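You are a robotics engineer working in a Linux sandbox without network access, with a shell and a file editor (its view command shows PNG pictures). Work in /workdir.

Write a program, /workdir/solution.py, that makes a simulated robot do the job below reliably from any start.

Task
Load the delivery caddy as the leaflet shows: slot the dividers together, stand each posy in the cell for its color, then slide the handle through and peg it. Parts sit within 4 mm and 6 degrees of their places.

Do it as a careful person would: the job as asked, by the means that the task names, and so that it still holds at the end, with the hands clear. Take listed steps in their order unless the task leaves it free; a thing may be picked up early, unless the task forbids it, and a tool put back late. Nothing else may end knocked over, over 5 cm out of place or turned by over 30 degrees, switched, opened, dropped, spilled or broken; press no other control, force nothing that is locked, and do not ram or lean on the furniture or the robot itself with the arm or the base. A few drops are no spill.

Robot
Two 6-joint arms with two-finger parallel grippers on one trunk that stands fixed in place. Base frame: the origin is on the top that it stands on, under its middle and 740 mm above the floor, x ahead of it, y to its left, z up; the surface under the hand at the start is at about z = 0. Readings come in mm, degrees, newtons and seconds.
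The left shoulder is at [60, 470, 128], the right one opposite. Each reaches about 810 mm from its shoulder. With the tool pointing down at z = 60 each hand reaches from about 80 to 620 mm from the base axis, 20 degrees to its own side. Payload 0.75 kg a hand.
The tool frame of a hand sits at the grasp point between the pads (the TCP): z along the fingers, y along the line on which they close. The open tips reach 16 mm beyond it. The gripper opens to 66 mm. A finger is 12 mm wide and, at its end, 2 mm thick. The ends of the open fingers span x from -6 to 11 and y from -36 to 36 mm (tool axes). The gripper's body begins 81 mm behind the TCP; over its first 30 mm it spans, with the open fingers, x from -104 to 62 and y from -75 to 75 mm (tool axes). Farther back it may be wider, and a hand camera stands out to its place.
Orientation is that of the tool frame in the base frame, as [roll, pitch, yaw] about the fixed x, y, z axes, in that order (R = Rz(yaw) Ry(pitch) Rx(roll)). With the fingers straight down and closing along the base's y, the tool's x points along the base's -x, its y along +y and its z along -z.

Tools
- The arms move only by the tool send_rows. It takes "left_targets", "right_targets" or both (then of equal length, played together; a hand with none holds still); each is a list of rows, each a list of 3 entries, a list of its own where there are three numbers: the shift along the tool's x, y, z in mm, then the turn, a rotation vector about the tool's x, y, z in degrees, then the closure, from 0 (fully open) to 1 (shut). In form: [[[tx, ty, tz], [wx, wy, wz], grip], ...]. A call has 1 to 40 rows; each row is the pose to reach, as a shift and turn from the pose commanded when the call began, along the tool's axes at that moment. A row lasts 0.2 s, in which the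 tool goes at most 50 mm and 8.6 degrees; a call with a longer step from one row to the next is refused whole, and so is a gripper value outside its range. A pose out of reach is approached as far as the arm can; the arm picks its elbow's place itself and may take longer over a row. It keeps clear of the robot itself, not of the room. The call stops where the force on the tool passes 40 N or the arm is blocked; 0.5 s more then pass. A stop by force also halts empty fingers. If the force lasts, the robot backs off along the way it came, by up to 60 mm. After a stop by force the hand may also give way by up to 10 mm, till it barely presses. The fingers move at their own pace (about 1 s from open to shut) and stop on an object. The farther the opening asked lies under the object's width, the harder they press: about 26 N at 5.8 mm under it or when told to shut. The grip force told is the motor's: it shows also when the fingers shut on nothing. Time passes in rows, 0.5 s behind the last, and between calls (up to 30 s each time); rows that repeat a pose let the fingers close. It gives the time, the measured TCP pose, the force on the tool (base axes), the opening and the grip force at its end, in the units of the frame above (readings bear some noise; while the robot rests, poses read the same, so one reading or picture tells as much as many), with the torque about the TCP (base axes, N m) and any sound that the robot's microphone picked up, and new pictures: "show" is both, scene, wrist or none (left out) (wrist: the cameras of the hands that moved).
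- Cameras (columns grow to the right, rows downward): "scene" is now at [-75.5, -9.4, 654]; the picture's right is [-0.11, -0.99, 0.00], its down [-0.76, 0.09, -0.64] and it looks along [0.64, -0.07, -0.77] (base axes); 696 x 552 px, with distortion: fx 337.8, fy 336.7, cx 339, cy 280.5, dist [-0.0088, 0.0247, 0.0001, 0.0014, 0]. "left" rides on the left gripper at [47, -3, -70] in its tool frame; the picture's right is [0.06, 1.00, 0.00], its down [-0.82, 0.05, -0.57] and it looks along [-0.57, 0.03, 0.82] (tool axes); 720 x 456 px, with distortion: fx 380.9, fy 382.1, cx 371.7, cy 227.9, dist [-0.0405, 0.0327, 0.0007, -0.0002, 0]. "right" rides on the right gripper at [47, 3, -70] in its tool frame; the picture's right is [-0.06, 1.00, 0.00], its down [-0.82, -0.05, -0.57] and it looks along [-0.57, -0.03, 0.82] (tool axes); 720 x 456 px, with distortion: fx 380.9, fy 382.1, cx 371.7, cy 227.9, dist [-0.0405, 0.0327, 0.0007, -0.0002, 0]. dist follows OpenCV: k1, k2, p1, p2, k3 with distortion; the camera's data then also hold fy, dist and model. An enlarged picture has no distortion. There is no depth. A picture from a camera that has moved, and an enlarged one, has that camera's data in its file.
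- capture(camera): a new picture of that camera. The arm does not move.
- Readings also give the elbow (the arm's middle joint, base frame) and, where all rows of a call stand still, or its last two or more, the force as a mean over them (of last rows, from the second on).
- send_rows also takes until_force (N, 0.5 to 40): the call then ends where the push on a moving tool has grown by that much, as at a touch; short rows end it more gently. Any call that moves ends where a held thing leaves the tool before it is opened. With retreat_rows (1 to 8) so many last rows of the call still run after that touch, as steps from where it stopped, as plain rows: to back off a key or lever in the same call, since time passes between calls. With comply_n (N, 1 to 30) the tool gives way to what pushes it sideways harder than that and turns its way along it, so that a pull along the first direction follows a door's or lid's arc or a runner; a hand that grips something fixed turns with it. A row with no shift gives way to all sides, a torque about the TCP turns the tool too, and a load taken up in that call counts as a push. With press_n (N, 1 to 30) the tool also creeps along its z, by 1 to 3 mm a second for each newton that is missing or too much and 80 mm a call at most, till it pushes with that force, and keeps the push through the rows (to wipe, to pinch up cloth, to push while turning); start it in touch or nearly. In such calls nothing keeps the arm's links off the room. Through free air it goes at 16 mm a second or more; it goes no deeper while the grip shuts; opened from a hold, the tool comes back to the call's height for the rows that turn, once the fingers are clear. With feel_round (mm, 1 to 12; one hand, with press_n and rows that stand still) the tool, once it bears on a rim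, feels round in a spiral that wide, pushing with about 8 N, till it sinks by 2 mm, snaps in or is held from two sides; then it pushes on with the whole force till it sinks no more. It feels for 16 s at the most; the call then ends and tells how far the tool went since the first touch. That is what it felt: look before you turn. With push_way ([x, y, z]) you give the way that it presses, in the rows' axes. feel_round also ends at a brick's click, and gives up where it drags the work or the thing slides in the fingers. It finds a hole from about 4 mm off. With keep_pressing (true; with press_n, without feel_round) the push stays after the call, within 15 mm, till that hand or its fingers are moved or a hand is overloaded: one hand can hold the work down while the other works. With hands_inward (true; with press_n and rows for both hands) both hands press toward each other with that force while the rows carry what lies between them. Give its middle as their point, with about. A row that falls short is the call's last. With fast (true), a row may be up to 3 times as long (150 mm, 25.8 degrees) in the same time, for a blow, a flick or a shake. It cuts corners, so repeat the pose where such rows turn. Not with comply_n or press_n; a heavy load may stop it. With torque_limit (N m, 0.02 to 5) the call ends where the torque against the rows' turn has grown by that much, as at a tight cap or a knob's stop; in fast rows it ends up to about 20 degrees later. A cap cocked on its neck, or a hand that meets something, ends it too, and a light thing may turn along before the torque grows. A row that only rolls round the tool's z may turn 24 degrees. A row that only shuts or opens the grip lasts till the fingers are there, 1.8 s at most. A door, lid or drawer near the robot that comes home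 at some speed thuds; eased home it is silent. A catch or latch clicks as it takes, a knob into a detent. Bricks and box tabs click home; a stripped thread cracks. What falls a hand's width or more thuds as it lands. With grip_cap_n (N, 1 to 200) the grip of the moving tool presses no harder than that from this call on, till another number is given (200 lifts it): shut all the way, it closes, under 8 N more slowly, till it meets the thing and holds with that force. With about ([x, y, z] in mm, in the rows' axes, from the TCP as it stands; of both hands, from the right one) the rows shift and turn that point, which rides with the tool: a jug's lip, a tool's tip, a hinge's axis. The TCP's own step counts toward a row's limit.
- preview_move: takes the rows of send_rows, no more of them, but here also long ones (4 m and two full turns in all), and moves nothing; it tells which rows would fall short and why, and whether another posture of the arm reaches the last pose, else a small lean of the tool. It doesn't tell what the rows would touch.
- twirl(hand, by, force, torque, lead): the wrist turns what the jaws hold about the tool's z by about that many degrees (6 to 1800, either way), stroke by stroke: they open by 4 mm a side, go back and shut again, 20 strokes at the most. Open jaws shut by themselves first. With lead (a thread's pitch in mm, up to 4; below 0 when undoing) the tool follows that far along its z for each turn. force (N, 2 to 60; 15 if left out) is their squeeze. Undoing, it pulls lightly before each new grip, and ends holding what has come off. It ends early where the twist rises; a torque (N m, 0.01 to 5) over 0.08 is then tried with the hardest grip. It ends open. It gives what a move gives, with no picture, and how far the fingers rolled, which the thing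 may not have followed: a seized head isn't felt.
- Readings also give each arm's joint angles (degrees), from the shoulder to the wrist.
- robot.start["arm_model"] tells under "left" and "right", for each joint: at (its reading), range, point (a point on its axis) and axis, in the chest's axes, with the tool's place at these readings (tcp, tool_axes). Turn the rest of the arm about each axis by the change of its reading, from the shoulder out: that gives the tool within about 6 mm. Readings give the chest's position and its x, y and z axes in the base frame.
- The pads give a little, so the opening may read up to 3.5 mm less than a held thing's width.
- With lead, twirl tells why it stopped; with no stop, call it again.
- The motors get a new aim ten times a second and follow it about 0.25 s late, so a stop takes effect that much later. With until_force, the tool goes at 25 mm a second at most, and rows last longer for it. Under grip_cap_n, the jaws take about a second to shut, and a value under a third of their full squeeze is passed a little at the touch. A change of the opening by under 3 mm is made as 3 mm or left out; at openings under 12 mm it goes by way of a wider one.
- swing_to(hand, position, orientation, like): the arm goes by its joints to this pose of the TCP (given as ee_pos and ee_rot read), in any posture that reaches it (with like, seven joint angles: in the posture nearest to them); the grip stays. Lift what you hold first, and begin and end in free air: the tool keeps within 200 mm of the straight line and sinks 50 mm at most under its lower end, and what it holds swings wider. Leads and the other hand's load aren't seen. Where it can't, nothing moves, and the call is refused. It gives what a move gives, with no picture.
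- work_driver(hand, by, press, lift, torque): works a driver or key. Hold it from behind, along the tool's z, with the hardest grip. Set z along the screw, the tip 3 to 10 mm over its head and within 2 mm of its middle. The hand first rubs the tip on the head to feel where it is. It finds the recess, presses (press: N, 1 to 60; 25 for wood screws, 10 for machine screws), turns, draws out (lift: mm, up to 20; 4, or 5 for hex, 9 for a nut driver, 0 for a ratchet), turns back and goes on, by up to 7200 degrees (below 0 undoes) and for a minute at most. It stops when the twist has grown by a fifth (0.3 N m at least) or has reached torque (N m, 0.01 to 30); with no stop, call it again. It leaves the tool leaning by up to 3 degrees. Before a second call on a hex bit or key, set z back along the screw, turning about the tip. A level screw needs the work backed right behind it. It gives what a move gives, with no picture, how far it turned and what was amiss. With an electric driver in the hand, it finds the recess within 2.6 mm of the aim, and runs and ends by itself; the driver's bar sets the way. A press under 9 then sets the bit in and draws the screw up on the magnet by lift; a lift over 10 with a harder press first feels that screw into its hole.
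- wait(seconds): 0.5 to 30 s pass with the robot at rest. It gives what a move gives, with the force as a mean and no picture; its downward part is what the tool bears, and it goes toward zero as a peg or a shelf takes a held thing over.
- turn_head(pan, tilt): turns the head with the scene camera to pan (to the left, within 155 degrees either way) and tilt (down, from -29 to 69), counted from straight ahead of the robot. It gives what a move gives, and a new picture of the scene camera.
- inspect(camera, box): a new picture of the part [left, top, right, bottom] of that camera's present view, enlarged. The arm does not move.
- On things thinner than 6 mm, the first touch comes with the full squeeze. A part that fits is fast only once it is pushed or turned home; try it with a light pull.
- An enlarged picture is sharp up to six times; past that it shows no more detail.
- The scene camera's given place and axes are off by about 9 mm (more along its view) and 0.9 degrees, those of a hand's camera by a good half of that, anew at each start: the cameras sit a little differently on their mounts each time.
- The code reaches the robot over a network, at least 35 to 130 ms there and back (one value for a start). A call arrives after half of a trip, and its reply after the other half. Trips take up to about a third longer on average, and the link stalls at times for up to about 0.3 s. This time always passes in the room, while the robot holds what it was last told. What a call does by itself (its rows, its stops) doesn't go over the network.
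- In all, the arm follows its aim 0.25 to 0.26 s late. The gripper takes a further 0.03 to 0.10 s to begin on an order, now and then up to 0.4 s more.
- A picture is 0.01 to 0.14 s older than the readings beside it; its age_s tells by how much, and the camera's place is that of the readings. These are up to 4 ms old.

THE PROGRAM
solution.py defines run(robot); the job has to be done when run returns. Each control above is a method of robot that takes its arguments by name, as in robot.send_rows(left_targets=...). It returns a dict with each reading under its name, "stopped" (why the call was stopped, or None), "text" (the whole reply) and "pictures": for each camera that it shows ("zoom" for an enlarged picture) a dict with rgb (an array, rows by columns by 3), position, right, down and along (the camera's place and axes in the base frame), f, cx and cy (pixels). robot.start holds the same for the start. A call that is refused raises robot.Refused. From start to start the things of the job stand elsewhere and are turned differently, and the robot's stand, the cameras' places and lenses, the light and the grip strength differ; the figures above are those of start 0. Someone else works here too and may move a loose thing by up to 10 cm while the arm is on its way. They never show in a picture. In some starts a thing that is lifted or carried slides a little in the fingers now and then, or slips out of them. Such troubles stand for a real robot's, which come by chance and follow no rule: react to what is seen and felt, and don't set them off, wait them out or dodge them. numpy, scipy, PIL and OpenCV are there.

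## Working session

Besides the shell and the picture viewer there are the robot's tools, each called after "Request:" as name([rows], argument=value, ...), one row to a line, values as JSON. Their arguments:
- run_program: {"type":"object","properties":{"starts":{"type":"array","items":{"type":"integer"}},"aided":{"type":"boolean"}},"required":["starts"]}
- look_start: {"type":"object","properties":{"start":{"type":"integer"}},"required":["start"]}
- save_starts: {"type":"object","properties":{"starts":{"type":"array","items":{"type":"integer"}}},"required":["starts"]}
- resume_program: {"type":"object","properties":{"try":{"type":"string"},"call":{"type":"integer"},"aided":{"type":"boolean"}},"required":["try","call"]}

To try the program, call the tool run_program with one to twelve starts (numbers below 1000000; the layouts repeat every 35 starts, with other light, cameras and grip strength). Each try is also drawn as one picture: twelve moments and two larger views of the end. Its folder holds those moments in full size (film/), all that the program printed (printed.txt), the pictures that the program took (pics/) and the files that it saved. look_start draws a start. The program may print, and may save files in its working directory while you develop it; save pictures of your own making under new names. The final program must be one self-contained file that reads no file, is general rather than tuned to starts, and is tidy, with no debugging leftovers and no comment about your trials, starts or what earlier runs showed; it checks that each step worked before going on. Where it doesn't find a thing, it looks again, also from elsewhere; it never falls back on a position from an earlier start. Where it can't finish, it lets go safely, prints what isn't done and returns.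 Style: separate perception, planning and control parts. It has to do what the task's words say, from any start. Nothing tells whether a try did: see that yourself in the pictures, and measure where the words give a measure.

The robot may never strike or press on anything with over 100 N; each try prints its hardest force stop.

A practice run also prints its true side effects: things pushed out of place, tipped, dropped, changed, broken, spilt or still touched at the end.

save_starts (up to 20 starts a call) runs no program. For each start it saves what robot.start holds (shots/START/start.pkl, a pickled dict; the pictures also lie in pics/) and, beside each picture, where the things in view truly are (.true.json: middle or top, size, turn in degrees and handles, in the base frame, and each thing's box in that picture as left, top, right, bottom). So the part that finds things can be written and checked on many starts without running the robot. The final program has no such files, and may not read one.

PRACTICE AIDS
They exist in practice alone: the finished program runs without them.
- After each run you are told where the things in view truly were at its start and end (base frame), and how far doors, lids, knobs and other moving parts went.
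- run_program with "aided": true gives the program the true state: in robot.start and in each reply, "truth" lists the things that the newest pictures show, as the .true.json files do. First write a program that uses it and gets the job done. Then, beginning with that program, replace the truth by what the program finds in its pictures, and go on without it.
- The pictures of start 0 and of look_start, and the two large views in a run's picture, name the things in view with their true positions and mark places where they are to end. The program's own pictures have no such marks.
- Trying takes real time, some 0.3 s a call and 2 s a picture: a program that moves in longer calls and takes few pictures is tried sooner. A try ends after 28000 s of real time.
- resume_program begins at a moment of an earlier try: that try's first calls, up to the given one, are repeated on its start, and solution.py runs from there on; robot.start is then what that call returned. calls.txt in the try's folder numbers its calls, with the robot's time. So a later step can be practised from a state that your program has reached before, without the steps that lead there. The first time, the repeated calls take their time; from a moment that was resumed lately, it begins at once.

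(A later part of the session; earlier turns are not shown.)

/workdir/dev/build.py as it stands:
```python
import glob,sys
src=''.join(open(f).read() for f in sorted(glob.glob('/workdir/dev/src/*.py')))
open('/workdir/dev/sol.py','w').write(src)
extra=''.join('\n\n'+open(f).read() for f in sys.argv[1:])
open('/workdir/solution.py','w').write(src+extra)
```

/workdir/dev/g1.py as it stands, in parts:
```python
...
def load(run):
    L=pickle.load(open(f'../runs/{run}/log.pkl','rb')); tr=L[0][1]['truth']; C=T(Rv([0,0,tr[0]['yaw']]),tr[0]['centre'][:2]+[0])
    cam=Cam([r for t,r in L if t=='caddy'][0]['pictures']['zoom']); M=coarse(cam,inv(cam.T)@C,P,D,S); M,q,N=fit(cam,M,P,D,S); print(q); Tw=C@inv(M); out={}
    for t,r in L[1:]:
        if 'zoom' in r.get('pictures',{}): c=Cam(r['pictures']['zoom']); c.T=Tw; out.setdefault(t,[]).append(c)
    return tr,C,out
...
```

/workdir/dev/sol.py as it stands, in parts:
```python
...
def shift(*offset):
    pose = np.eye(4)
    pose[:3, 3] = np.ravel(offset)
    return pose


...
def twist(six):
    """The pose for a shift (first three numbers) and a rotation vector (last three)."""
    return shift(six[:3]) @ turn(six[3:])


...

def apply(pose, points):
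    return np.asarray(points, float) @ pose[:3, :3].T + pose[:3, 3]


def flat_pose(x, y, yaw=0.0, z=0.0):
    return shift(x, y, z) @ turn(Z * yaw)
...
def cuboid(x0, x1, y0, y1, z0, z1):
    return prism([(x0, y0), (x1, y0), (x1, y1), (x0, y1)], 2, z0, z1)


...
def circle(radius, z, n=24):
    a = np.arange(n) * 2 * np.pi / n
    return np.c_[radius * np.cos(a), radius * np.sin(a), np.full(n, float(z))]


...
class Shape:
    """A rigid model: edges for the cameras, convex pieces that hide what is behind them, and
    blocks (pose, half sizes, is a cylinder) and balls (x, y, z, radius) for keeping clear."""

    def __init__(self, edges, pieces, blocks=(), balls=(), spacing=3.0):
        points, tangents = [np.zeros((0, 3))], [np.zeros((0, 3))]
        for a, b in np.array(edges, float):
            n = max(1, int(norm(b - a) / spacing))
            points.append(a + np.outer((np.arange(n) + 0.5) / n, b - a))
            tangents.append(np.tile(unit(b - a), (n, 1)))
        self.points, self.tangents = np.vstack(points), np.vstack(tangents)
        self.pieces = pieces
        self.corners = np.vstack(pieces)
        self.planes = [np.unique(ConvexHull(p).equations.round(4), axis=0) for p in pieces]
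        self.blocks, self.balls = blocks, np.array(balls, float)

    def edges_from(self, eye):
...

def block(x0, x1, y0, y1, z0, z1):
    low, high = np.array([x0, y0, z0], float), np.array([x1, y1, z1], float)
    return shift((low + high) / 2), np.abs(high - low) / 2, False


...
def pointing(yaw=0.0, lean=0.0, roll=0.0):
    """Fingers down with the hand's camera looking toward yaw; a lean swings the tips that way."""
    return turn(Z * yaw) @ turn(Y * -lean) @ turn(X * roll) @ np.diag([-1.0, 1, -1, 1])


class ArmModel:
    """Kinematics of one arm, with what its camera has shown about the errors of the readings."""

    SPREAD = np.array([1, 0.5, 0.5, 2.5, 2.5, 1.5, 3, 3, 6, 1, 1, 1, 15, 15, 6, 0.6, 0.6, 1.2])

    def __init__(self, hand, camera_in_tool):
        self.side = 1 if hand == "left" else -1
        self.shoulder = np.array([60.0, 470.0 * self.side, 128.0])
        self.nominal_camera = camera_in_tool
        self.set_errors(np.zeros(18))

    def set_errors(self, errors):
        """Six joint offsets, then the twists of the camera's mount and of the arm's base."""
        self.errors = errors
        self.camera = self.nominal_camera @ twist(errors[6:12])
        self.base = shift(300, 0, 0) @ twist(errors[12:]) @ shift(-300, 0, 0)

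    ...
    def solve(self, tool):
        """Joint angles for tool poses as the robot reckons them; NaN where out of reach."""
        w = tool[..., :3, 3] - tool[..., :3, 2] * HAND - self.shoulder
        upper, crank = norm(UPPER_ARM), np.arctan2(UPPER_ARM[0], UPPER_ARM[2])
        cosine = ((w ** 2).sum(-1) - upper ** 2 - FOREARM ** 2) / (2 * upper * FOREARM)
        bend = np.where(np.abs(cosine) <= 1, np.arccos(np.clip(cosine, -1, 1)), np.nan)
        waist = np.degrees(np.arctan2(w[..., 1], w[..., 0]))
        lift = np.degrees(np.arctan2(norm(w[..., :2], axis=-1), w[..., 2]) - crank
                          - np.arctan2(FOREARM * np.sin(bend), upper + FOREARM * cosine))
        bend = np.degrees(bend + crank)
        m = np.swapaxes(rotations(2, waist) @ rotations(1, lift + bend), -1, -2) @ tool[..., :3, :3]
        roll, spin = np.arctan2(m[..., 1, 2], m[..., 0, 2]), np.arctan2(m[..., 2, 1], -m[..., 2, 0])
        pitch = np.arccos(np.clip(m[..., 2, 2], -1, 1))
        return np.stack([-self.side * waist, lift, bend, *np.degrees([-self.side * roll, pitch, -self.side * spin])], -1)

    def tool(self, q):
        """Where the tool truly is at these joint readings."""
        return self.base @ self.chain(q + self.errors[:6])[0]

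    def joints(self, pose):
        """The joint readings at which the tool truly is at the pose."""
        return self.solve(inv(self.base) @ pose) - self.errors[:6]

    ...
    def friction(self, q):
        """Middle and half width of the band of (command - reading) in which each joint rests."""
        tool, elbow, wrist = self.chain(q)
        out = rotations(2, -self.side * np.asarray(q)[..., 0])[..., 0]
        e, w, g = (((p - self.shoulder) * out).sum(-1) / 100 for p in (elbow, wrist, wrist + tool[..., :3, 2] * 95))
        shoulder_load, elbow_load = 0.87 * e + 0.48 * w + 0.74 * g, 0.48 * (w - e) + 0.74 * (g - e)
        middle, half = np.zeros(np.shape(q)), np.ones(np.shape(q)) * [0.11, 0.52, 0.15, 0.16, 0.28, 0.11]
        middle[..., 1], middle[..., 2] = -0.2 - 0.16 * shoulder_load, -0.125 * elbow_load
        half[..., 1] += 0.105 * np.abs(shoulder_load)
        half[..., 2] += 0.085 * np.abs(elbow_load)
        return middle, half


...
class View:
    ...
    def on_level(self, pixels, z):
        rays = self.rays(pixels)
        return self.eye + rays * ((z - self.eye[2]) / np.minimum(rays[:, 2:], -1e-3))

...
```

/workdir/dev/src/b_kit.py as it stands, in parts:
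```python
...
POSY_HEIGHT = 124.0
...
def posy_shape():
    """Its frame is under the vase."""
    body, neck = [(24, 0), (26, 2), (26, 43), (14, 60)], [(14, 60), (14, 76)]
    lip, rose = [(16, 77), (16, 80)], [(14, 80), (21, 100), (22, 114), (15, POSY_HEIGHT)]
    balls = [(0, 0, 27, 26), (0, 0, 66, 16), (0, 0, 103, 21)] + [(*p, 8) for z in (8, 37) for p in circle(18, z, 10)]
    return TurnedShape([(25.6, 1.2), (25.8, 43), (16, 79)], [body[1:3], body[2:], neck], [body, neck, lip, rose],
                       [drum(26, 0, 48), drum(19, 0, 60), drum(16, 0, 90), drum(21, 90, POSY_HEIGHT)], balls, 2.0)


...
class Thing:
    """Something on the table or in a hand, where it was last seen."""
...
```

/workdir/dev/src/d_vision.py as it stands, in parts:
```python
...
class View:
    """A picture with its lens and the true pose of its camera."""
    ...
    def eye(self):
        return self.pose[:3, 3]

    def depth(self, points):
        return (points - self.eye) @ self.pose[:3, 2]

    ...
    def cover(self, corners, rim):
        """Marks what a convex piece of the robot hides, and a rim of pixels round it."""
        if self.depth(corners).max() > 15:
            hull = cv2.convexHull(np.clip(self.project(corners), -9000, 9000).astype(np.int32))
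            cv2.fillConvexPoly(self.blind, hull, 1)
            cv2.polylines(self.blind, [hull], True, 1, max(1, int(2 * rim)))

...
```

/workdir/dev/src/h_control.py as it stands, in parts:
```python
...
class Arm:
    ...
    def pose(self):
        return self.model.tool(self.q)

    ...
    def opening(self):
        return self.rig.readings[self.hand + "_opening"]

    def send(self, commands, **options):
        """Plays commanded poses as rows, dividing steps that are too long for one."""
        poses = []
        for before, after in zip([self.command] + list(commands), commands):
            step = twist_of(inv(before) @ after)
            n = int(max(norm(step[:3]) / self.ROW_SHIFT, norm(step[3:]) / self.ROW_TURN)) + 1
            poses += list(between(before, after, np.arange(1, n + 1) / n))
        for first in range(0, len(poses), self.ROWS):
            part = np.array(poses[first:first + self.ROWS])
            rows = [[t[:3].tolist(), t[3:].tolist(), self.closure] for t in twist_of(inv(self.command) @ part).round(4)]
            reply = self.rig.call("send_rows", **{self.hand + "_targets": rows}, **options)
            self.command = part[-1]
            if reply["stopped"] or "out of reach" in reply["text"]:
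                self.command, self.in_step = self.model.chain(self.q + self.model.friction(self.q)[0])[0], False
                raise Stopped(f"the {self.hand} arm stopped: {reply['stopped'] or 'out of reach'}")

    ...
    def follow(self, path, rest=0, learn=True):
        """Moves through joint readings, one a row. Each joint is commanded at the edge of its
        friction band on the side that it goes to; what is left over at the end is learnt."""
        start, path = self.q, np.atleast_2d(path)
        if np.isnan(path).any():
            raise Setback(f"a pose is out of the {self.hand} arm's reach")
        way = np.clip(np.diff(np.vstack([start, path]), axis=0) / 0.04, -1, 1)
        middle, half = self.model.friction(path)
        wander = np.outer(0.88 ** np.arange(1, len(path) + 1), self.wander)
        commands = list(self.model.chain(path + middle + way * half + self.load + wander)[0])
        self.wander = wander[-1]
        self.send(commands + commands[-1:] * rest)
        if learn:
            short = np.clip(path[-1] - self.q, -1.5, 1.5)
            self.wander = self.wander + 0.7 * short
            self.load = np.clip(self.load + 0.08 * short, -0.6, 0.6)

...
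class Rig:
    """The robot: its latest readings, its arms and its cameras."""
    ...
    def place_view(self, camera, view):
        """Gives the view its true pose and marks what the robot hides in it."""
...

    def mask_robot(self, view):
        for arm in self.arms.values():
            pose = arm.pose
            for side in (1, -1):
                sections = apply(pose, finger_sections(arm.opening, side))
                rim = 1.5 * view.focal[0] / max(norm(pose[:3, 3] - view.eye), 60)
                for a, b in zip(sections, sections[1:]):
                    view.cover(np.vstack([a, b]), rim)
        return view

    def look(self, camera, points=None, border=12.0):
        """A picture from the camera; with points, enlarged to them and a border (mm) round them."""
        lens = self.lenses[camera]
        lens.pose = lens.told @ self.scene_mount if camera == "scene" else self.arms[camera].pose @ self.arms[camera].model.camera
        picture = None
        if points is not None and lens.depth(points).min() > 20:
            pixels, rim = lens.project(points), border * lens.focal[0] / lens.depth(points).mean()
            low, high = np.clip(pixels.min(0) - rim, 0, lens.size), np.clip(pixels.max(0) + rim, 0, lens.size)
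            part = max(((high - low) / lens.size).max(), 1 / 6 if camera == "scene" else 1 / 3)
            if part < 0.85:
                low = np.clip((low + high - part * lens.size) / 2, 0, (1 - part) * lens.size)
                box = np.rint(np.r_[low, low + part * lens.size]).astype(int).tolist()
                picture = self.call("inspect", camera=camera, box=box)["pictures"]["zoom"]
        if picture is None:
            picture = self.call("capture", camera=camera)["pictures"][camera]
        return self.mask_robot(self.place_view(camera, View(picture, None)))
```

View /workdir/dev/m.png

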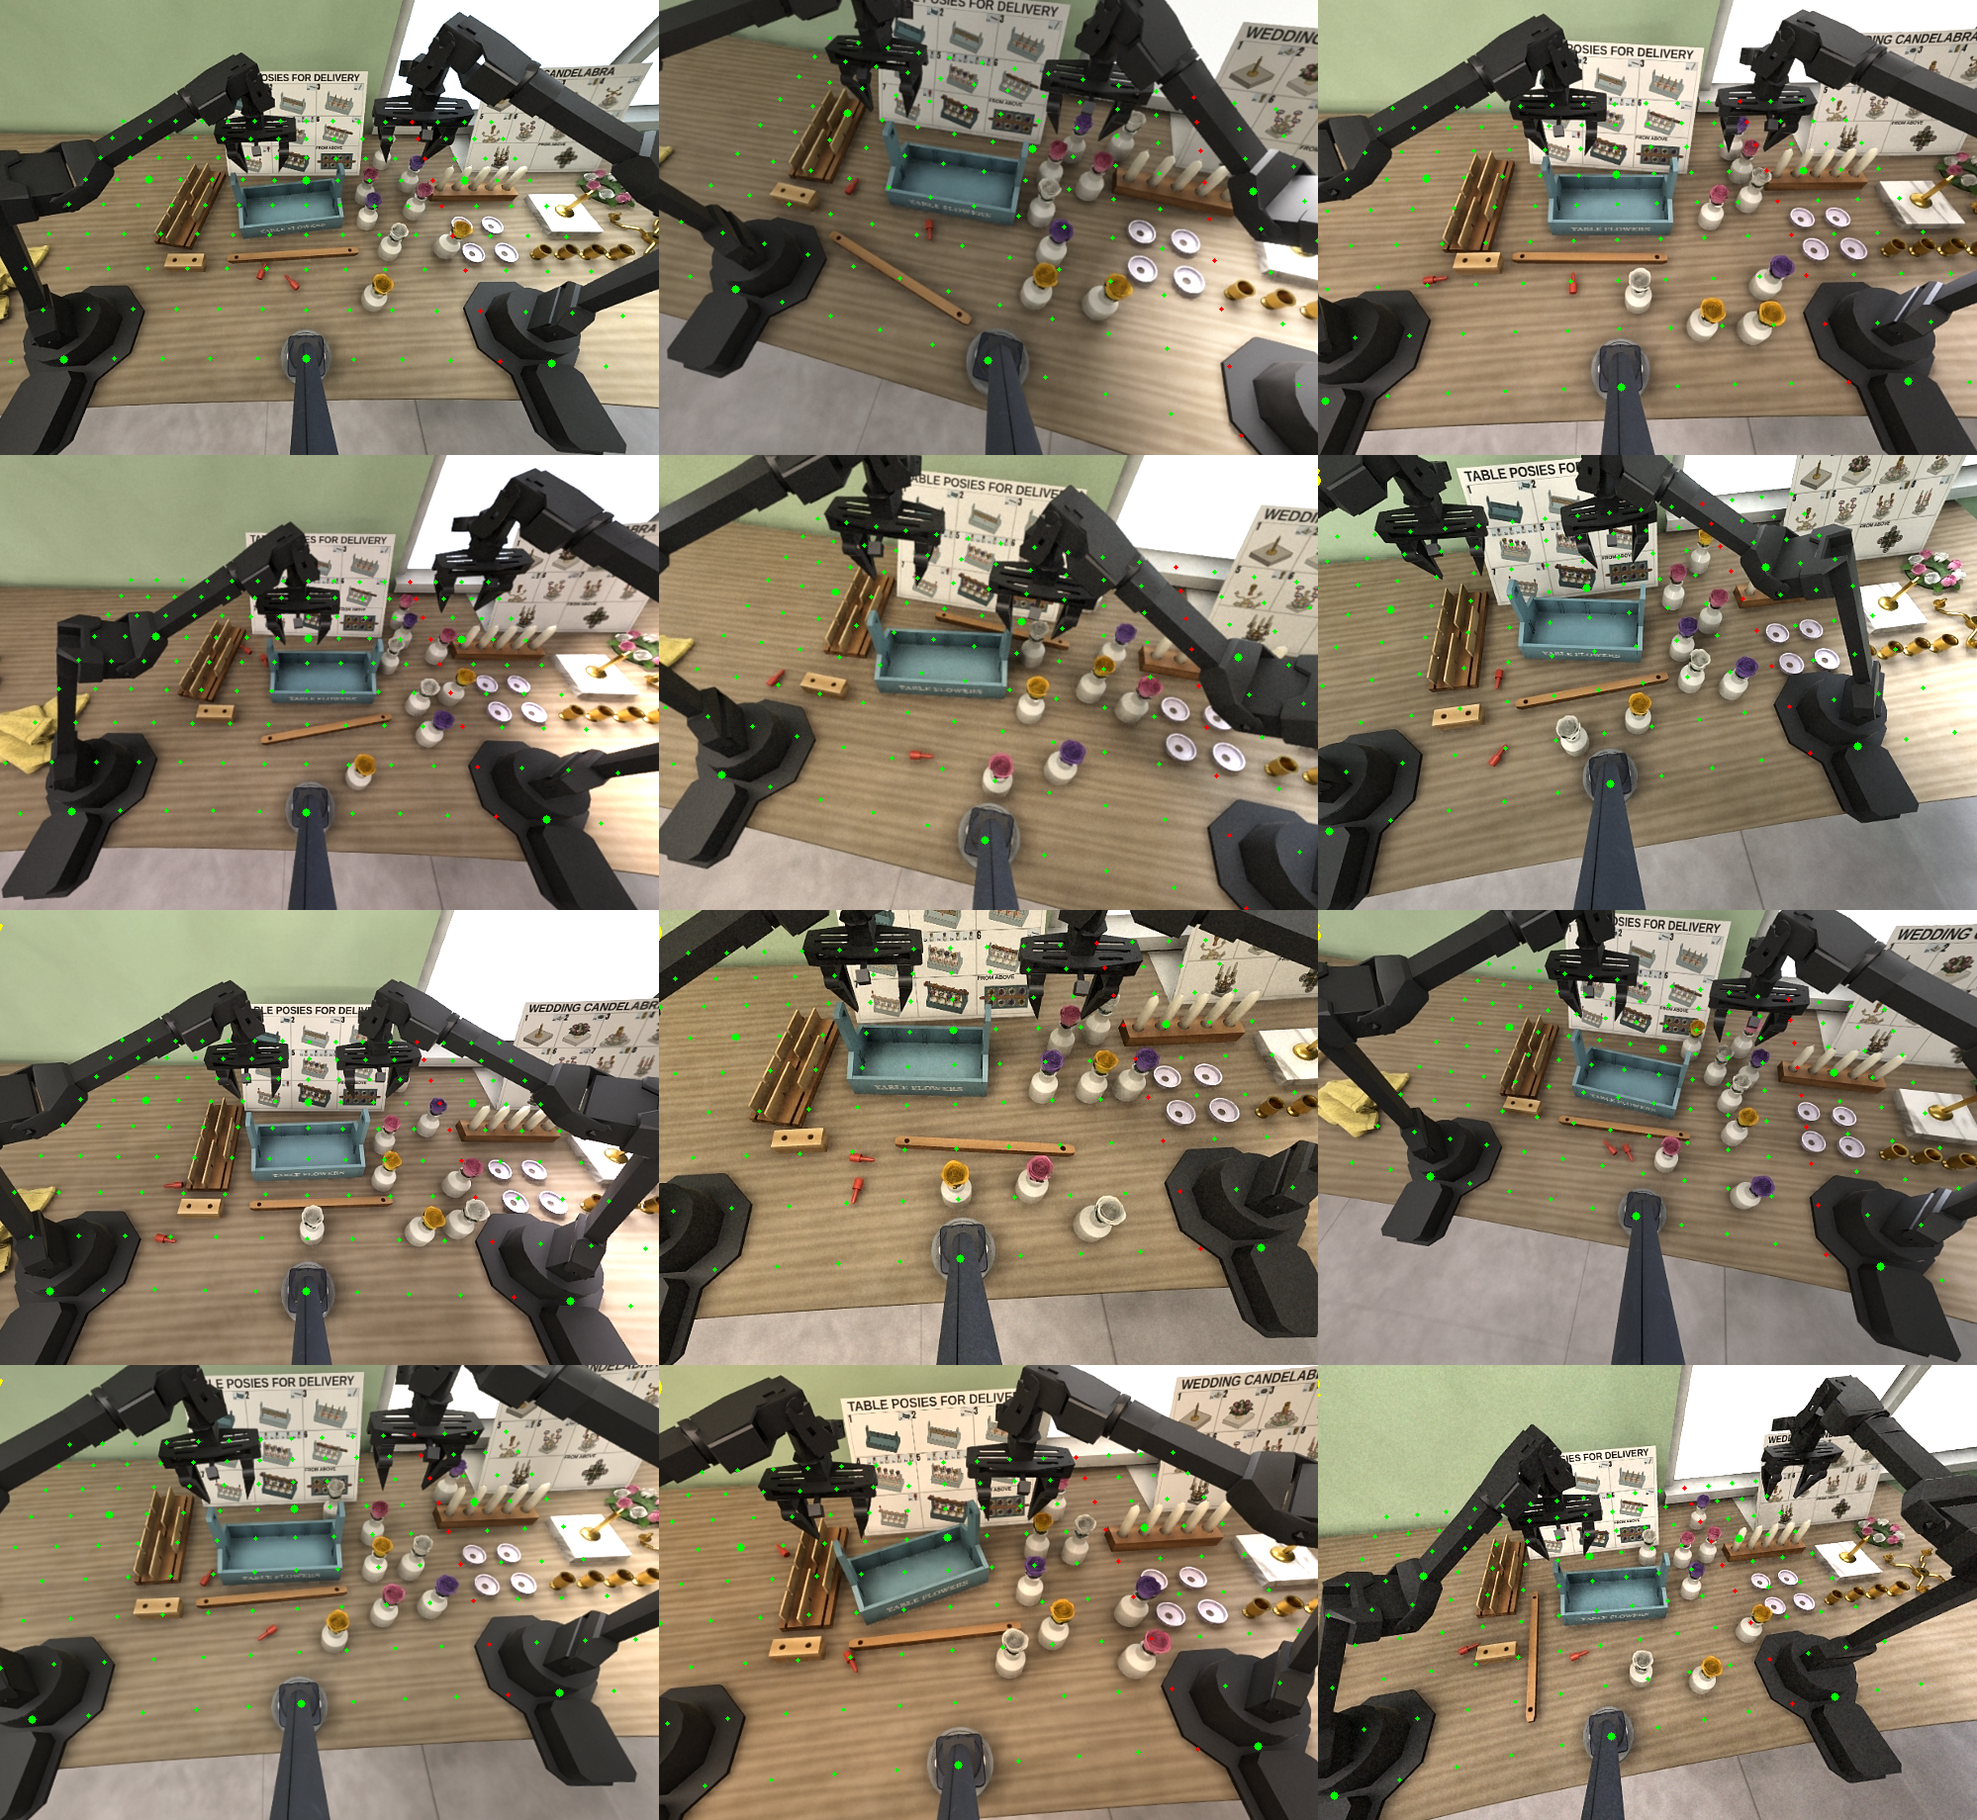

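```bash
cd /workdir/dev; python3 - <<'E'
import re
s=open('src/a_geometry.py').read()
s=s.replace('''    blocks (pose, half sizes, is a cylinder) and balls (x, y, z, radius) for keeping clear."""''','''    blocks (while it stands) and balls (x, y, z, radius; while it moves) for keeping clear."""''')
s=s.replace('''        self.blocks, self.balls = blocks, np.array(balls, float)
''','''        self.blocks, self.balls = np.array(blocks, float), np.array(balls, float)
        self.middle, self.half = (self.corners.max(0) + self.corners.min(0)) / 2, np.ptp(self.corners, axis=0) / 2

    def distance(self, points):
        """How far points of its own frame are from the shape; negative inside."""
        def join(a, b):
            return np.hypot(np.maximum(a, 0), np.maximum(b, 0)) + np.minimum(np.maximum(a, b), 0)
        x, y, z = np.moveaxis(np.abs(points[:, None] - self.blocks[:, :3]) - self.blocks[:, 3:6], -1, 0)
        return (join(join(x, y) - self.blocks[:, 6], z) - self.blocks[:, 7]).min(1)
''')
s=s[:s.index('def block(')]+'''def block(*limits):
    """Middle, half sizes, and by how much it is rounded out sideways and all round."""
    low, high = np.array(limits[::2], float), np.array(limits[1::2], float)
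    return np.r_[(low + high) / 2, np.abs(high - low) / 2, 0, 0]


def drum(radius, z0, z1):
    return np.r_[block(0, 0, 0, 0, z0, z1)[:6], radius, 0]


def globe(radius, z):
    return np.r_[block(0, 0, 0, 0, z, z)[:7], radius]


def fill(limits, radius, spacing):
    """Balls in a cuboid, the outer ones touching its faces."""
    spans = [sorted(limits[i:i + 2]) for i in (0, 2, 4)]
    ticks = [np.linspace(a + radius, b - radius, int(np.ceil((b - a - 2 * radius) / spacing)) + 1)
             if b - a > 2 * radius else [(a + b) / 2] for a, b in spans]
    return [(*centre, radius) for centre in itertools.product(*ticks)]


def boxy_shape(boxes, balls=()):
    return Shape([], [cuboid(*b) for b in boxes], [block(*b) for b in boxes], balls)
'''
s=s.replace('''def apply(pose, points):
    return np.asarray(points, float) @ pose[:3, :3].T + pose[:3, 3]
''','''def apply(pose, points):
    """The points moved by a pose, or by each of many poses."""
    offset = pose[:3, 3] if pose.ndim == 2 else pose[..., None, :3, 3]
    return np.asarray(points, float) @ np.swapaxes(pose[..., :3, :3], -1, -2) + offset
''')
open('src/a_geometry.py','w').write(s)
s=open('src/b_kit.py').read()
s=s.replace("[drum(26, 0, 48), drum(19, 0, 60), drum(16, 0, 90), drum(21, 90, POSY_HEIGHT)]","[drum(26, 0, 46), drum(19, 0, 54), drum(16, 0, 88), globe(21, 104)]")
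open('src/b_kit.py','w').write(s)
E
cat > src/c_robot.py <<'E'


# ======================================================================================
# The robot's model
# ======================================================================================
UPPER_ARM, FOREARM, HAND = np.array([59.55, 0.0, 300.0]), 300.0, 199.74
FULL_OPENING = 66.0
PAD_X = 2.5                     # the middle of the pads along the tool's x


def finger_shape(side):
    """Its frame is the tool's, shifted by half the opening. Sections: z, x from, x to, y from, y to."""
    sections = np.array([(16, -3, 8, 0, 2), (-42, -24, 23.5, 5.5, 26), (-55, -28, 28, 6.3, 27.5), (-72, -22, 22, 6.5, 27.5)])
    corners = [[(x, side * y, z) for x in (x0, x1) for y in (y0, y1)] for z, x0, x1, y0, y1 in sections]
    balls, blocks = [], []
    for z in (15, 11, 6, 0, -8, -17, -27, -38, -49, -60):
        x0, x1, y0, y1 = (np.interp(-z, -sections[:, 0], column) for column in sections.T[1:])
        radius = (y1 - y0) / 2
        balls += [(x, side * (y0 + radius), z, radius) for x in np.linspace(x0 + 0.7 * radius, x1 - 0.7 * radius, 3)]
        blocks.append(block(x0, x1, side * y0, side * y1, z - 11, z + 1))
    return Shape([], [np.array(a + b) for a, b in zip(corners, corners[1:])], blocks, balls)


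def hand_shape():
    rail, camera, housing = (-23, 27, -75, 75, -104, -73), (20, 62, -11, 11, -94, -70), (-106, -56, -22, 22, -135, -90)
    neck, wrist = (-58, 20, -19, 19, -135, -100), (-28, 28, -28, 28, -215, -135)
    bracket = (-39, -20, -19, 19, -104, -79)
    balls = (fill(rail, 12, 26) + fill(camera, 12, 20) + fill(housing, 15, 22) + fill(bracket, 13, 20)
             + fill(neck, 22, 36) + fill(wrist, 33, 30))
    return boxy_shape([rail, camera, housing, neck, wrist, bracket], balls)


FINGERS = {side: finger_shape(side) for side in (1, -1)}
HAND_BODY = hand_shape()
FOREARM_BODY = boxy_shape([(-26, 26, -50, 50, -25, 70), (-22, 22, -22, 22, 0, 230), (-30, 30, -32, 32, 200, 320)],
                          [(0, 0, 15, 58)] + fill((0, 0, 0, 0, 40, 330), 38, 45))
UPPER_ARM_BODY = boxy_shape([(-22, 22, -50, 50, -25, 80), (-16, 16, -24, 24, 0, 300), (-22, 80, -48, 48, 250, 325)])
ARM_FOOT = Shape([], [np.vstack([circle(r, z, 16) for z in (0, top)]) for r, top in ((122, 14), (82, 90))],
                 [drum(118, 0, 14), drum(80, 0, 90), drum(60, 0, 190)])
CAMERA_POLE = Shape([], [np.vstack([circle(56, 0), circle(56, 12)]), cuboid(-150, 34, -32, 32, 0, 60)],
                    [drum(54, 0, 12), block(-60, 34, -32, 32, 0, 60), block(-200, 22, -24, 24, 0, 700)])


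def rotations(axis, degrees):
    c, s = np.cos(np.radians(degrees)), np.sin(np.radians(degrees))
    i, j = (axis + 1) % 3, (axis + 2) % 3
    r = np.zeros(np.shape(degrees) + (4, 4)) + np.eye(4)
    r[..., i, i], r[..., j, j], r[..., i, j], r[..., j, i] = c, c, -s, s
    return r


def pointing(yaw=0.0, lean=0.0):
    """Fingers down with the hand's camera looking toward yaw; a lean swings the tips that way."""
    return rotations(2, yaw) @ rotations(1, -np.asarray(lean)) @ np.diag([-1.0, 1, -1, 1])


def hand_parts(tool, opening):
    fingers = [Thing("finger", tool @ shift(0, side * opening / 2, 0), shape=FINGERS[side]) for side in FINGERS]
    return fingers + [Thing("hand", tool, shape=HAND_BODY)]


class ArmModel:
    """Kinematics of one arm, with what its camera has shown about the errors of the readings.
    Joint angles and poses may come singly or in arrays."""

    SPREAD = np.array([1, 0.5, 0.5, 2.5, 2.5, 1.5, 3, 3, 6, 1, 1, 1, 15, 15, 6, 0.6, 0.6, 1.2])

    def __init__(self, hand, camera_in_tool):
        self.side = 1 if hand == "left" else -1
        self.shoulder = np.array([60.0, 470.0 * self.side, 128.0])
        self.nominal_camera = camera_in_tool
        self.set_errors(np.zeros(18))

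    def set_errors(self, errors):
        """Six joint offsets, then the twists of the camera's mount and of the arm's base."""
        self.errors = errors
        self.camera = self.nominal_camera @ twist(errors[6:12])
        self.base = shift(300, 0, 0) @ twist(errors[12:]) @ shift(-300, 0, 0)

    def chain(self, q):
        """Poses of the upper arm, the forearm and the tool as the robot itself reckons them."""
        q = np.moveaxis(np.asarray(q, float), -1, 0)
        upper = shift(self.shoulder) @ rotations(2, -self.side * q[0]) @ rotations(1, q[1])
        fore = upper @ shift(UPPER_ARM) @ rotations(1, q[2])
        wrist = rotations(2, -self.side * q[3]) @ rotations(1, q[4]) @ rotations(2, -self.side * q[5])
        return upper, fore, fore @ shift(FOREARM * Z) @ wrist @ shift(HAND * Z)

    def solve(self, tool):
        """Joint angles for tool poses as the robot reckons them; NaN where out of reach."""
        w = tool[..., :3, 3] - tool[..., :3, 2] * HAND - self.shoulder
        upper, crank = norm(UPPER_ARM), np.arctan2(UPPER_ARM[0], UPPER_ARM[2])
        cosine = ((w ** 2).sum(-1) - upper ** 2 - FOREARM ** 2) / (2 * upper * FOREARM)
        bend = np.where(np.abs(cosine) <= 1, np.arccos(np.clip(cosine, -1, 1)), np.nan)
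        waist = np.degrees(np.arctan2(w[..., 1], w[..., 0]))
        lift = np.degrees(np.arctan2(norm(w[..., :2], axis=-1), w[..., 2]) - crank
                          - np.arctan2(FOREARM * np.sin(bend), upper + FOREARM * cosine))
        bend = np.degrees(bend + crank)
        m = np.swapaxes(rotations(2, waist) @ rotations(1, lift + bend), -1, -2) @ tool
        roll, spin = np.arctan2(m[..., 1, 2], m[..., 0, 2]), np.arctan2(m[..., 2, 1], -m[..., 2, 0])
        pitch = np.arccos(np.clip(m[..., 2, 2], -1, 1))
        return np.stack([-self.side * waist, lift, bend, *np.degrees([-self.side * roll, pitch, -self.side * spin])], -1)

    def tool(self, q):
        """Where the tool truly is at these joint readings."""
        return self.base @ self.chain(q + self.errors[:6])[2]

    def joints(self, pose):
        """The joint readings at which the tool truly is at the pose."""
        return self.solve(inv(self.base) @ pose) - self.errors[:6]

    def joints_of_picture(self, told_camera):
        return self.solve(told_camera @ inv(self.nominal_camera))

    def parts(self, q, opening):
        """Fingers, hand, forearm and upper arm, each as a thing."""
        upper, fore, tool = (self.base @ link for link in self.chain(q + self.errors[:6]))
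        return hand_parts(tool, opening) + [Thing("forearm", fore, shape=FOREARM_BODY),
                                            Thing("upper arm", upper, shape=UPPER_ARM_BODY)]

    def foot(self):
        return Thing("foot", self.base @ shift(self.shoulder * [1, 1, 0]), shape=ARM_FOOT)

    def friction(self, q):
        """Middle and half width of the band of (command - reading) in which each joint rests."""
        _, fore, tool = self.chain(q)
        out = rotations(2, -self.side * np.asarray(q)[..., 0])[..., :3, 0]
        masses = fore[..., :3, 3], (tool @ [0, 0, -HAND, 1])[..., :3], (tool @ [0, 0, 95 - HAND, 1])[..., :3]
        e, w, g = (((p - self.shoulder) * out).sum(-1) / 100 for p in masses)
        shoulder_load, elbow_load = 0.87 * e + 0.48 * w + 0.74 * g, 0.48 * (w - e) + 0.74 * (g - e)
        middle, half = np.zeros(np.shape(q)), np.ones(np.shape(q)) * [0.11, 0.52, 0.15, 0.16, 0.28, 0.11]
        middle[..., 1], middle[..., 2] = -0.2 - 0.16 * shoulder_load, -0.125 * elbow_load
        half[..., 1] += 0.105 * np.abs(shoulder_load)
        half[..., 2] += 0.085 * np.abs(elbow_load)
        return middle, half
E
sed -i 's/self.model.chain(self.q + self.model.friction(self.q)\[0\])\[0\]/self.model.chain(self.q + self.model.friction(self.q)[0])[2]/; s/self.load + wander)\[0\])/self.load + wander)[2])/' src/h_control.py
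python3 - <<'E'
s=open('/workdir/dev/src/h_control.py').read()
a=s.index('    def mask_robot'); b=s.index('    def look(')
s=s[:a]+'''    def fixtures(self):
        return [Thing("pole", np.eye(4), shape=CAMERA_POLE)] + [arm.model.foot() for arm in self.arms.values()]

    def mask_robot(self, view):
        for part in self.fixtures() + [p for arm in self.arms.values() for p in arm.parts()]:
            distance = max(norm(part.position - view.eye), 60)
            for piece in part.shape.pieces:
                view.cover(apply(part.pose, piece), (1.5 if distance < 150 else 3) * view.focal[0] / distance)
        return view

'''+s[b:]
s=s.replace('''    def send(self, commands''','''    def parts(self):
        return self.model.parts(self.q, self.opening)

    def send(self, commands''')
open('/workdir/dev/src/h_control.py','w').write(s)
s=open('/workdir/dev/src/d_vision.py').read()
a=s.index('        if self.depth(corners).max() > 15:'); b=s.index('            hull = cv2')
s=s[:a]+'''        depth = self.depth(corners) - 12
        ahead = depth > 0
        if ahead.any():
            cuts = [a + (b - a) * da / (da - db) for a, da in zip(corners[ahead], depth[ahead])
                    for b, db in zip(corners[~ahead], depth[~ahead])]
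            corners = np.vstack([corners[ahead]] + cuts)
'''+s[b:]
open('/workdir/dev/src/d_vision.py','w').write(s)
E
python3 build.py; cat > h4.py <<'E'
from sol import *
import pickle
ims=[]
for n in (0,4,13):
    s=pickle.load(open(f'../shots/{n}/start.pkl','rb'))
    class R: start=s
    rig=Rig(R)
    row=[]
    for c in ('scene','right'):
        v=rig.mask_robot(rig.place_view(c,View(s['pictures'][c],None)))
        im=cv2.convertScaleAbs(v.rgb[...,::-1],alpha=1.4); im[cv2.morphologyEx(v.blind,cv2.MORPH_GRADIENT,np.ones((2,2)))>0]=(255,0,255)
        row.append(cv2.resize(im,(660,im.shape[0]*660//im.shape[1])))
    ims.append(np.vstack(row))
cv2.imwrite('m.png',np.hstack(ims))
E
python3 h4.py
```

```text
(no output)
```

View /workdir/dev/m.png

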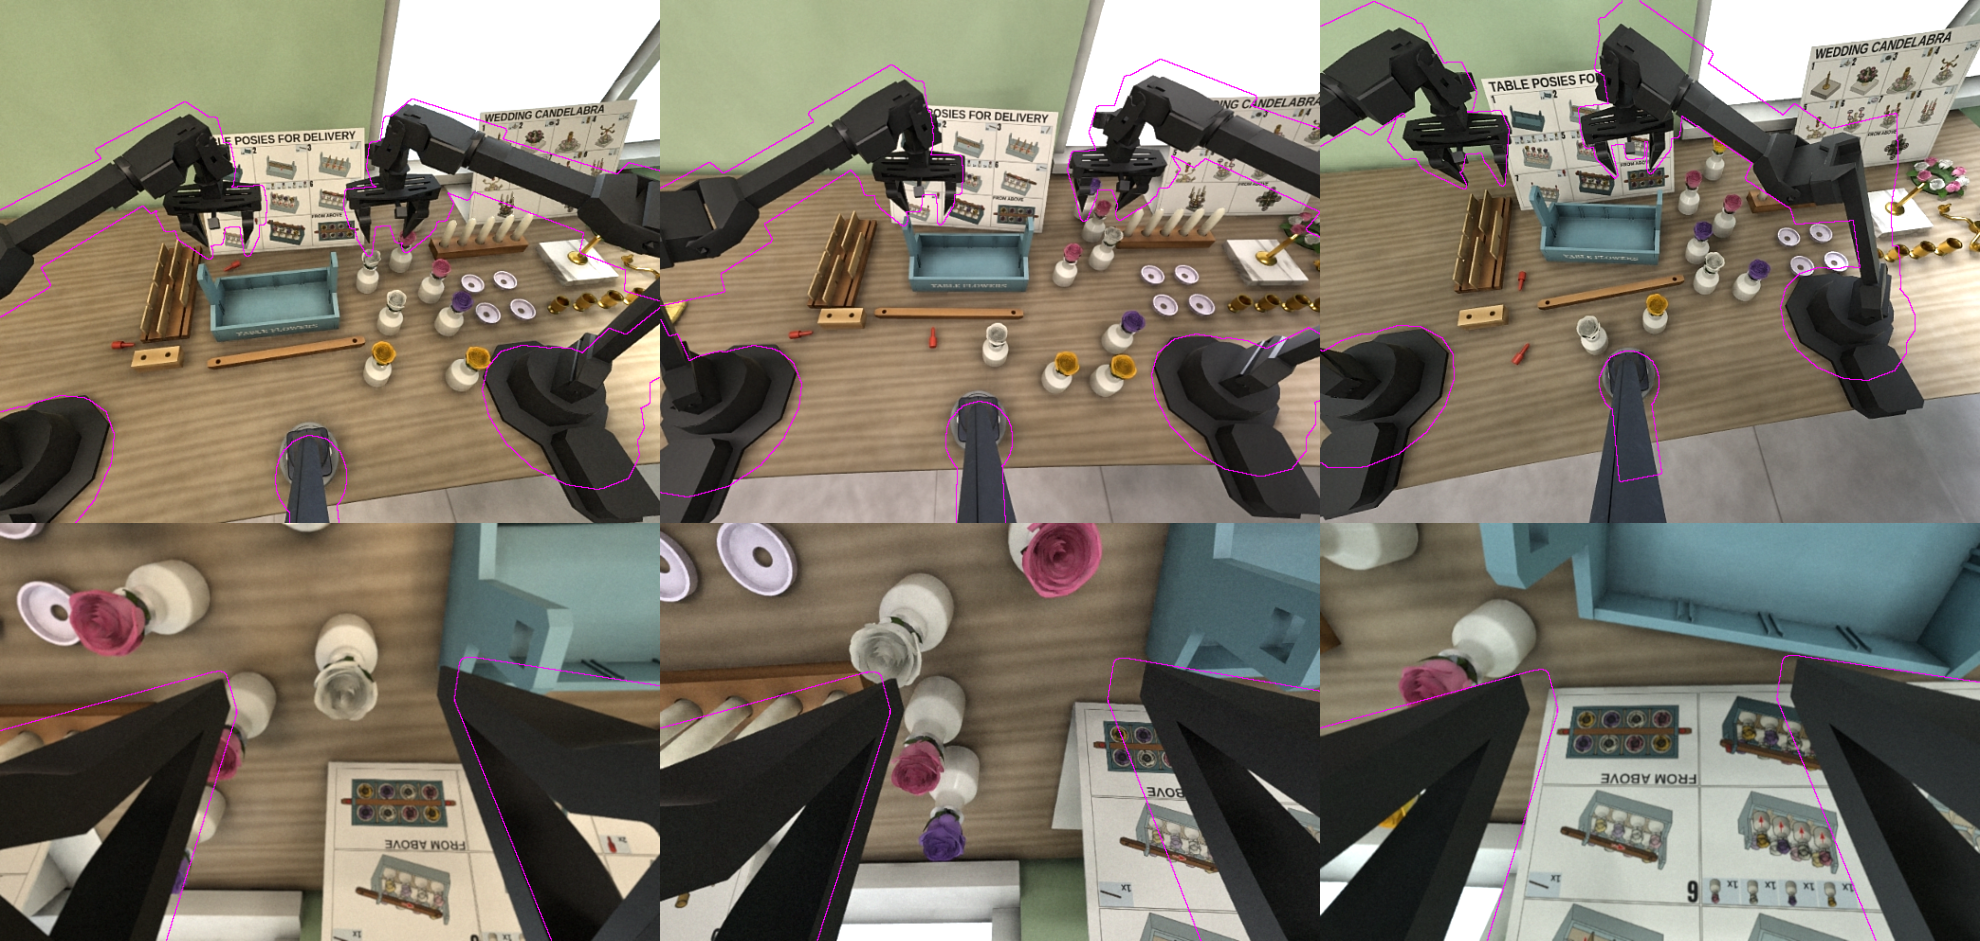

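```bash
cd /workdir/dev; cat > h5.py <<'E'
from sol import *
import pickle,sys,time
def load(n):
    s=pickle.load(open(f'../shots/{n}/start.pkl','rb'))
    class R: start=s
    rig=Rig(R); return rig,rig.mask_robot(rig.place_view('scene',View(s['pictures']['scene'],None)))
M=np.array([[1/3,1/3,1/3],[1,-1,0],[0,1,-1]]).T
def tint(v):
    h,w=v.rgb.shape[:2]; px=np.stack(np.meshgrid(np.arange(w),np.arange(h)),-1).reshape(-1,2)
    P=v.on_level(px,0)[:,:2]; c=v.log.reshape(-1,3)@M
    x=np.clip((P[:,0]-330)/400,-1,1); y=np.clip(P[:,1]/650,-1,1)
    A=np.polynomial.legendre.legvander2d(x,y,(2,4))
    sel=np.flatnonzero((abs(x)<1)&(abs(y)<1)&(v.blind.ravel()==0))[::7]
    r=c[sel]-np.median(c[sel],0)
    for k in (3,2,1.5,1,1,1,1):
        wt=1/(1+((r/[.12,.03,.04]/k)**2).sum(1))**2
        co=np.linalg.solve(A[sel].T@(A[sel]*wt[:,None])+np.diag([0]+[1]*14),A[sel].T@(c[sel]*wt[:,None])); r=c[sel]-A[sel]@co
    return (c-A@co).reshape(h,w,3)
if __name__=='__main__':
  ims=[]
  for n in (1,2,4,8,11,13,17,20,23,27,30,32):
    rig,v=load(n); t=tint(v)
    bare=((t[...,1]/.06)**2+(t[...,2]/.08)**2<1)&(t[...,0]<.2)&(t[...,0]>-.6)
    im=cv2.convertScaleAbs(v.rgb[...,::-1],alpha=110/v.rgb[280:480].mean()); im[bare]=im[bare]//2+np.array([100,0,0],np.uint8); ims.append(im[70:450,30:])
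  cv2.imwrite('m.png',np.vstack([np.hstack(ims[i:i+3]) for i in range(0,12,3)]))
E
python3 h5.py
```

```text
(no output)
```

View /workdir/dev/m.png

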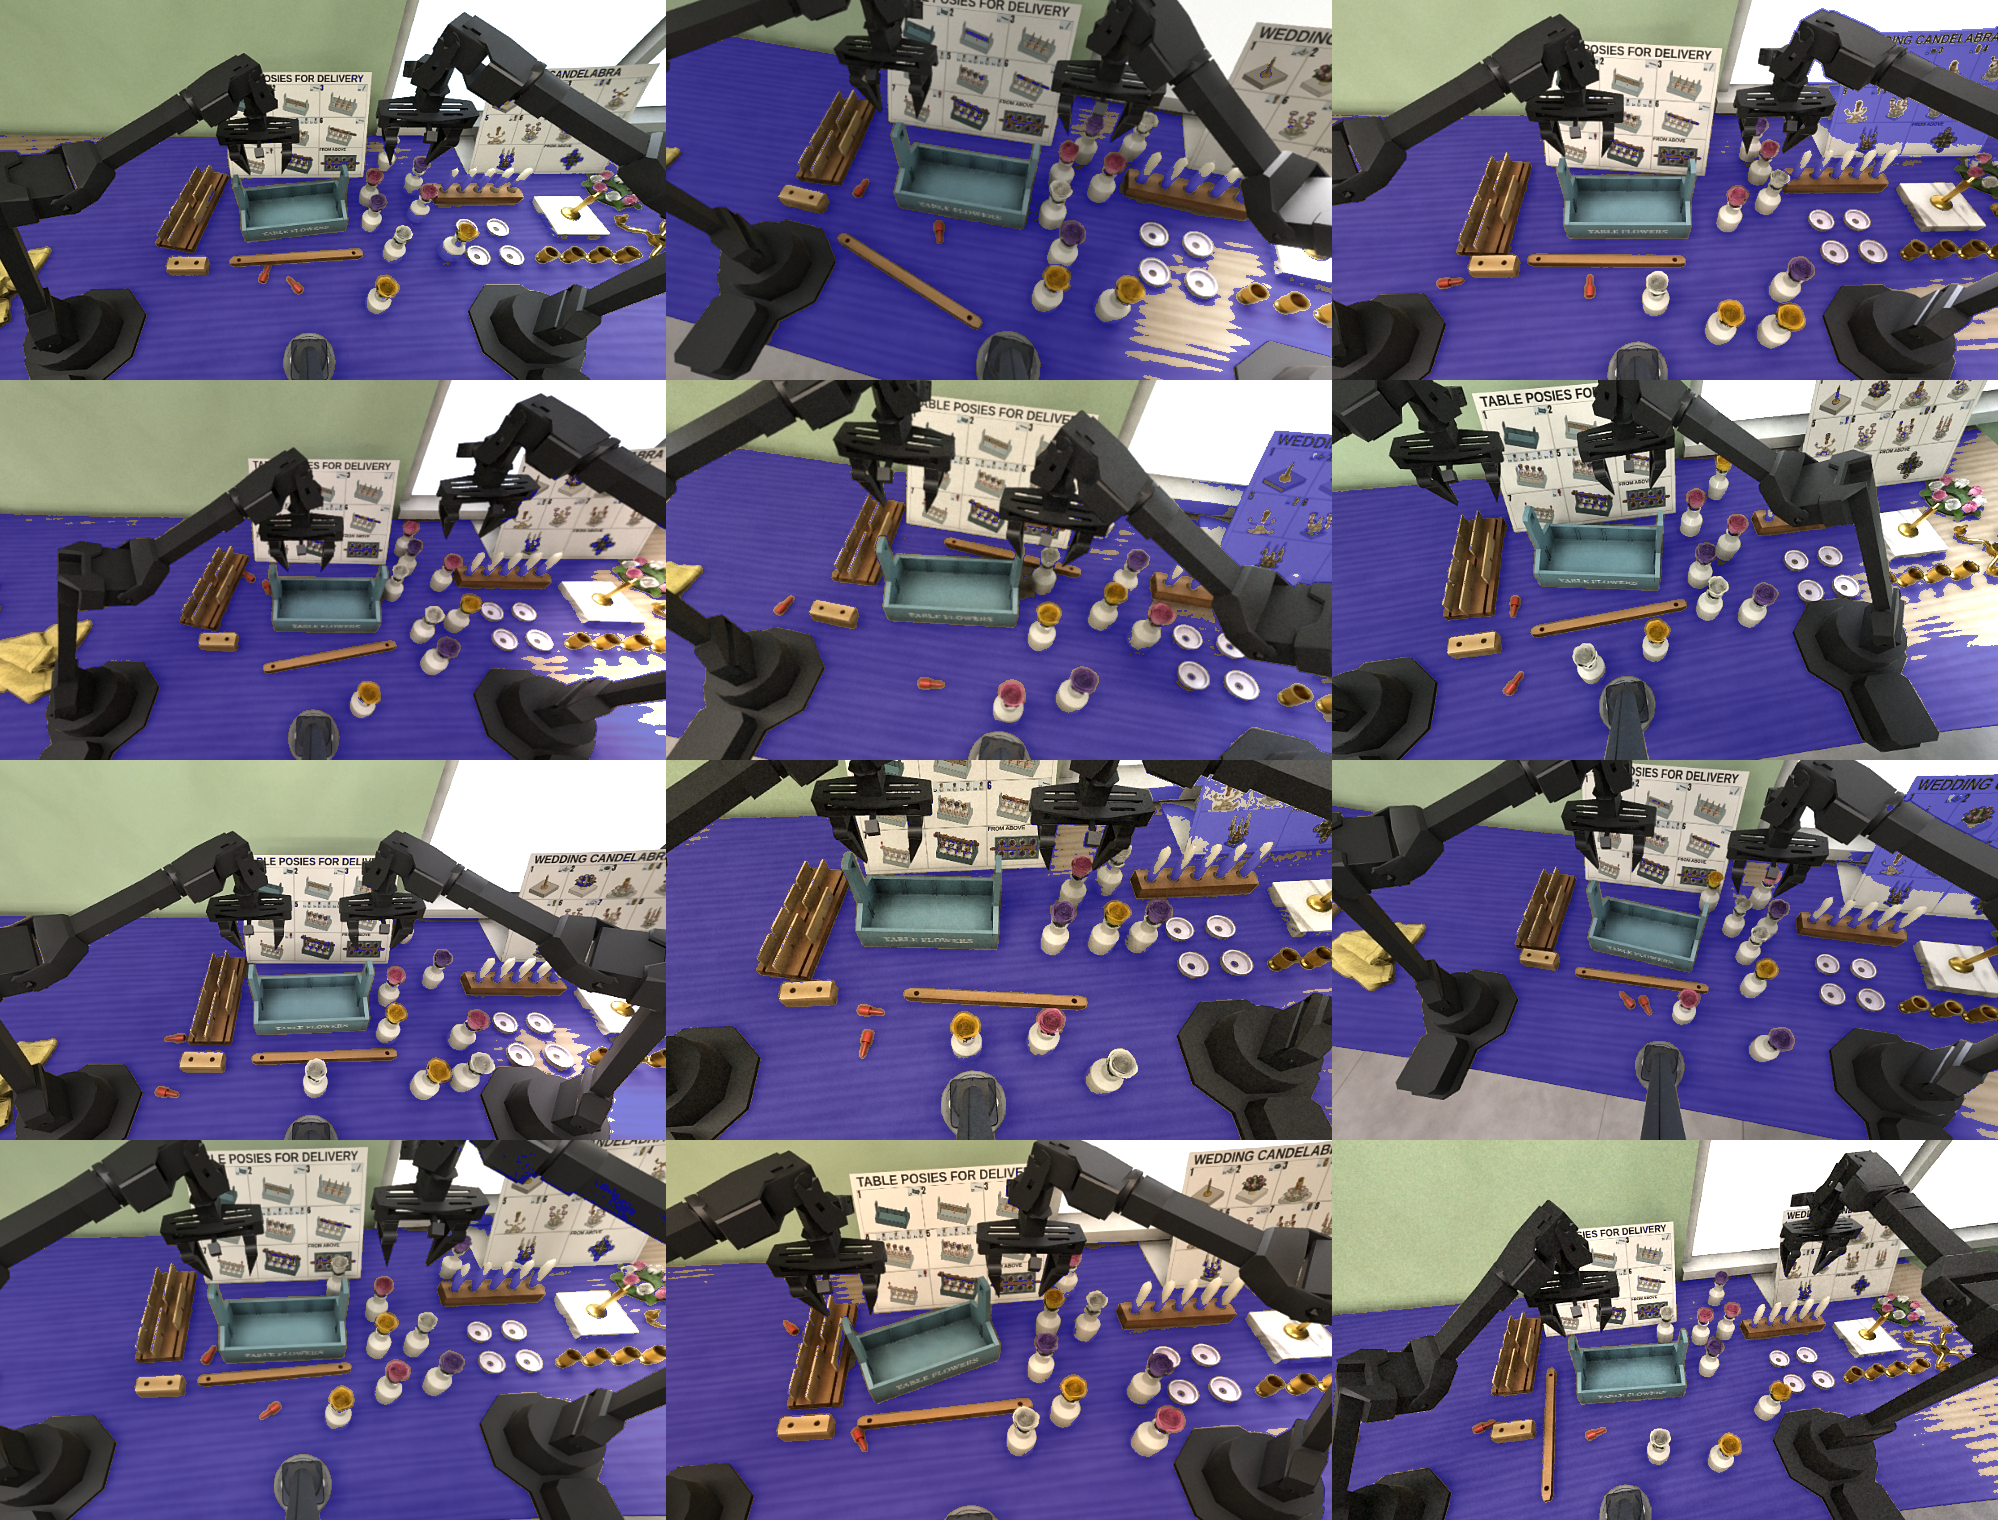

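```bash
cd /workdir/dev; cat > h6.py <<'E'
from h5 import *
def tint(v):
    h,w=v.rgb.shape[:2]; px=np.stack(np.meshgrid(np.arange(w),np.arange(h)),-1).reshape(-1,2)
    P=v.on_level(px,0)[:,:2]; C=v.log@M.astype(np.float32); c=C.reshape(-1,3)
    S=cv2.GaussianBlur(C,(0,0),.8)
    g=np.hypot(cv2.Sobel(S,-1,1,0),cv2.Sobel(S,-1,0,1))/8
    x=np.clip((P[:,0]-330)/400,-1,1); y=np.clip(P[:,1]/700,-1,1)
    inside=((abs(x)<1)&(abs(y)<1)).reshape(h,w)&(v.blind==0)
    sm=(norm(g/[.04,.011,.014],axis=2)<1)&inside
    sm=cv2.morphologyEx(sm.astype(np.uint8),cv2.MORPH_OPEN,np.ones((3,3),np.uint8))
    n,lab,st,_=cv2.connectedComponentsWithStats(sm,connectivity=4); main=lab==1+st[1:,4].argmax()
    A=np.polynomial.legendre.legvander2d(x,y,(2,4))
    sel=np.flatnonzero(sm)[::5]; wt=main.ravel()[sel]*1.
    for k in (2,1.5,1,1,1):
        co=np.linalg.solve(A[sel].T@(A[sel]*wt[:,None])+np.diag([0]+[.001*wt.sum()]*14),A[sel].T@(c[sel]*wt[:,None])); r=c[sel]-A[sel]@co
        wt=1/(1+((r/[.2,.03,.04]/k)**2).sum(1))**2
    return (c-A@co).reshape(h,w,3),main
ims=[]
for n in (1,2,4,8,11,13,17,20,23,27,30,32):
    rig,v=load(n); t,main=tint(v)
    bare=((t[...,1]/.06)**2+(t[...,2]/.08)**2<1)&(t[...,0]<.2)&(t[...,0]>-.6)
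    im=cv2.convertScaleAbs(v.rgb[...,::-1],alpha=110/v.rgb[280:480].mean()); im[bare&~main]=im[bare&~main]//2+np.array([0,100,0],np.uint8);im[main]=im[main]//2+np.array([100,0,0],np.uint8); ims.append(im[70:450,30:])
cv2.imwrite('m.png',np.vstack([np.hstack(ims[i:i+3]) for i in range(0,12,3)]))
E
python3 h6.py; python3 -c "
import cv2; a=cv2.imread('m.png'); cv2.imwrite('m.png',cv2.resize(a,None,fx=.75,fy=.75,interpolation=cv2.INTER_AREA))"
```

```text
(no output)
```

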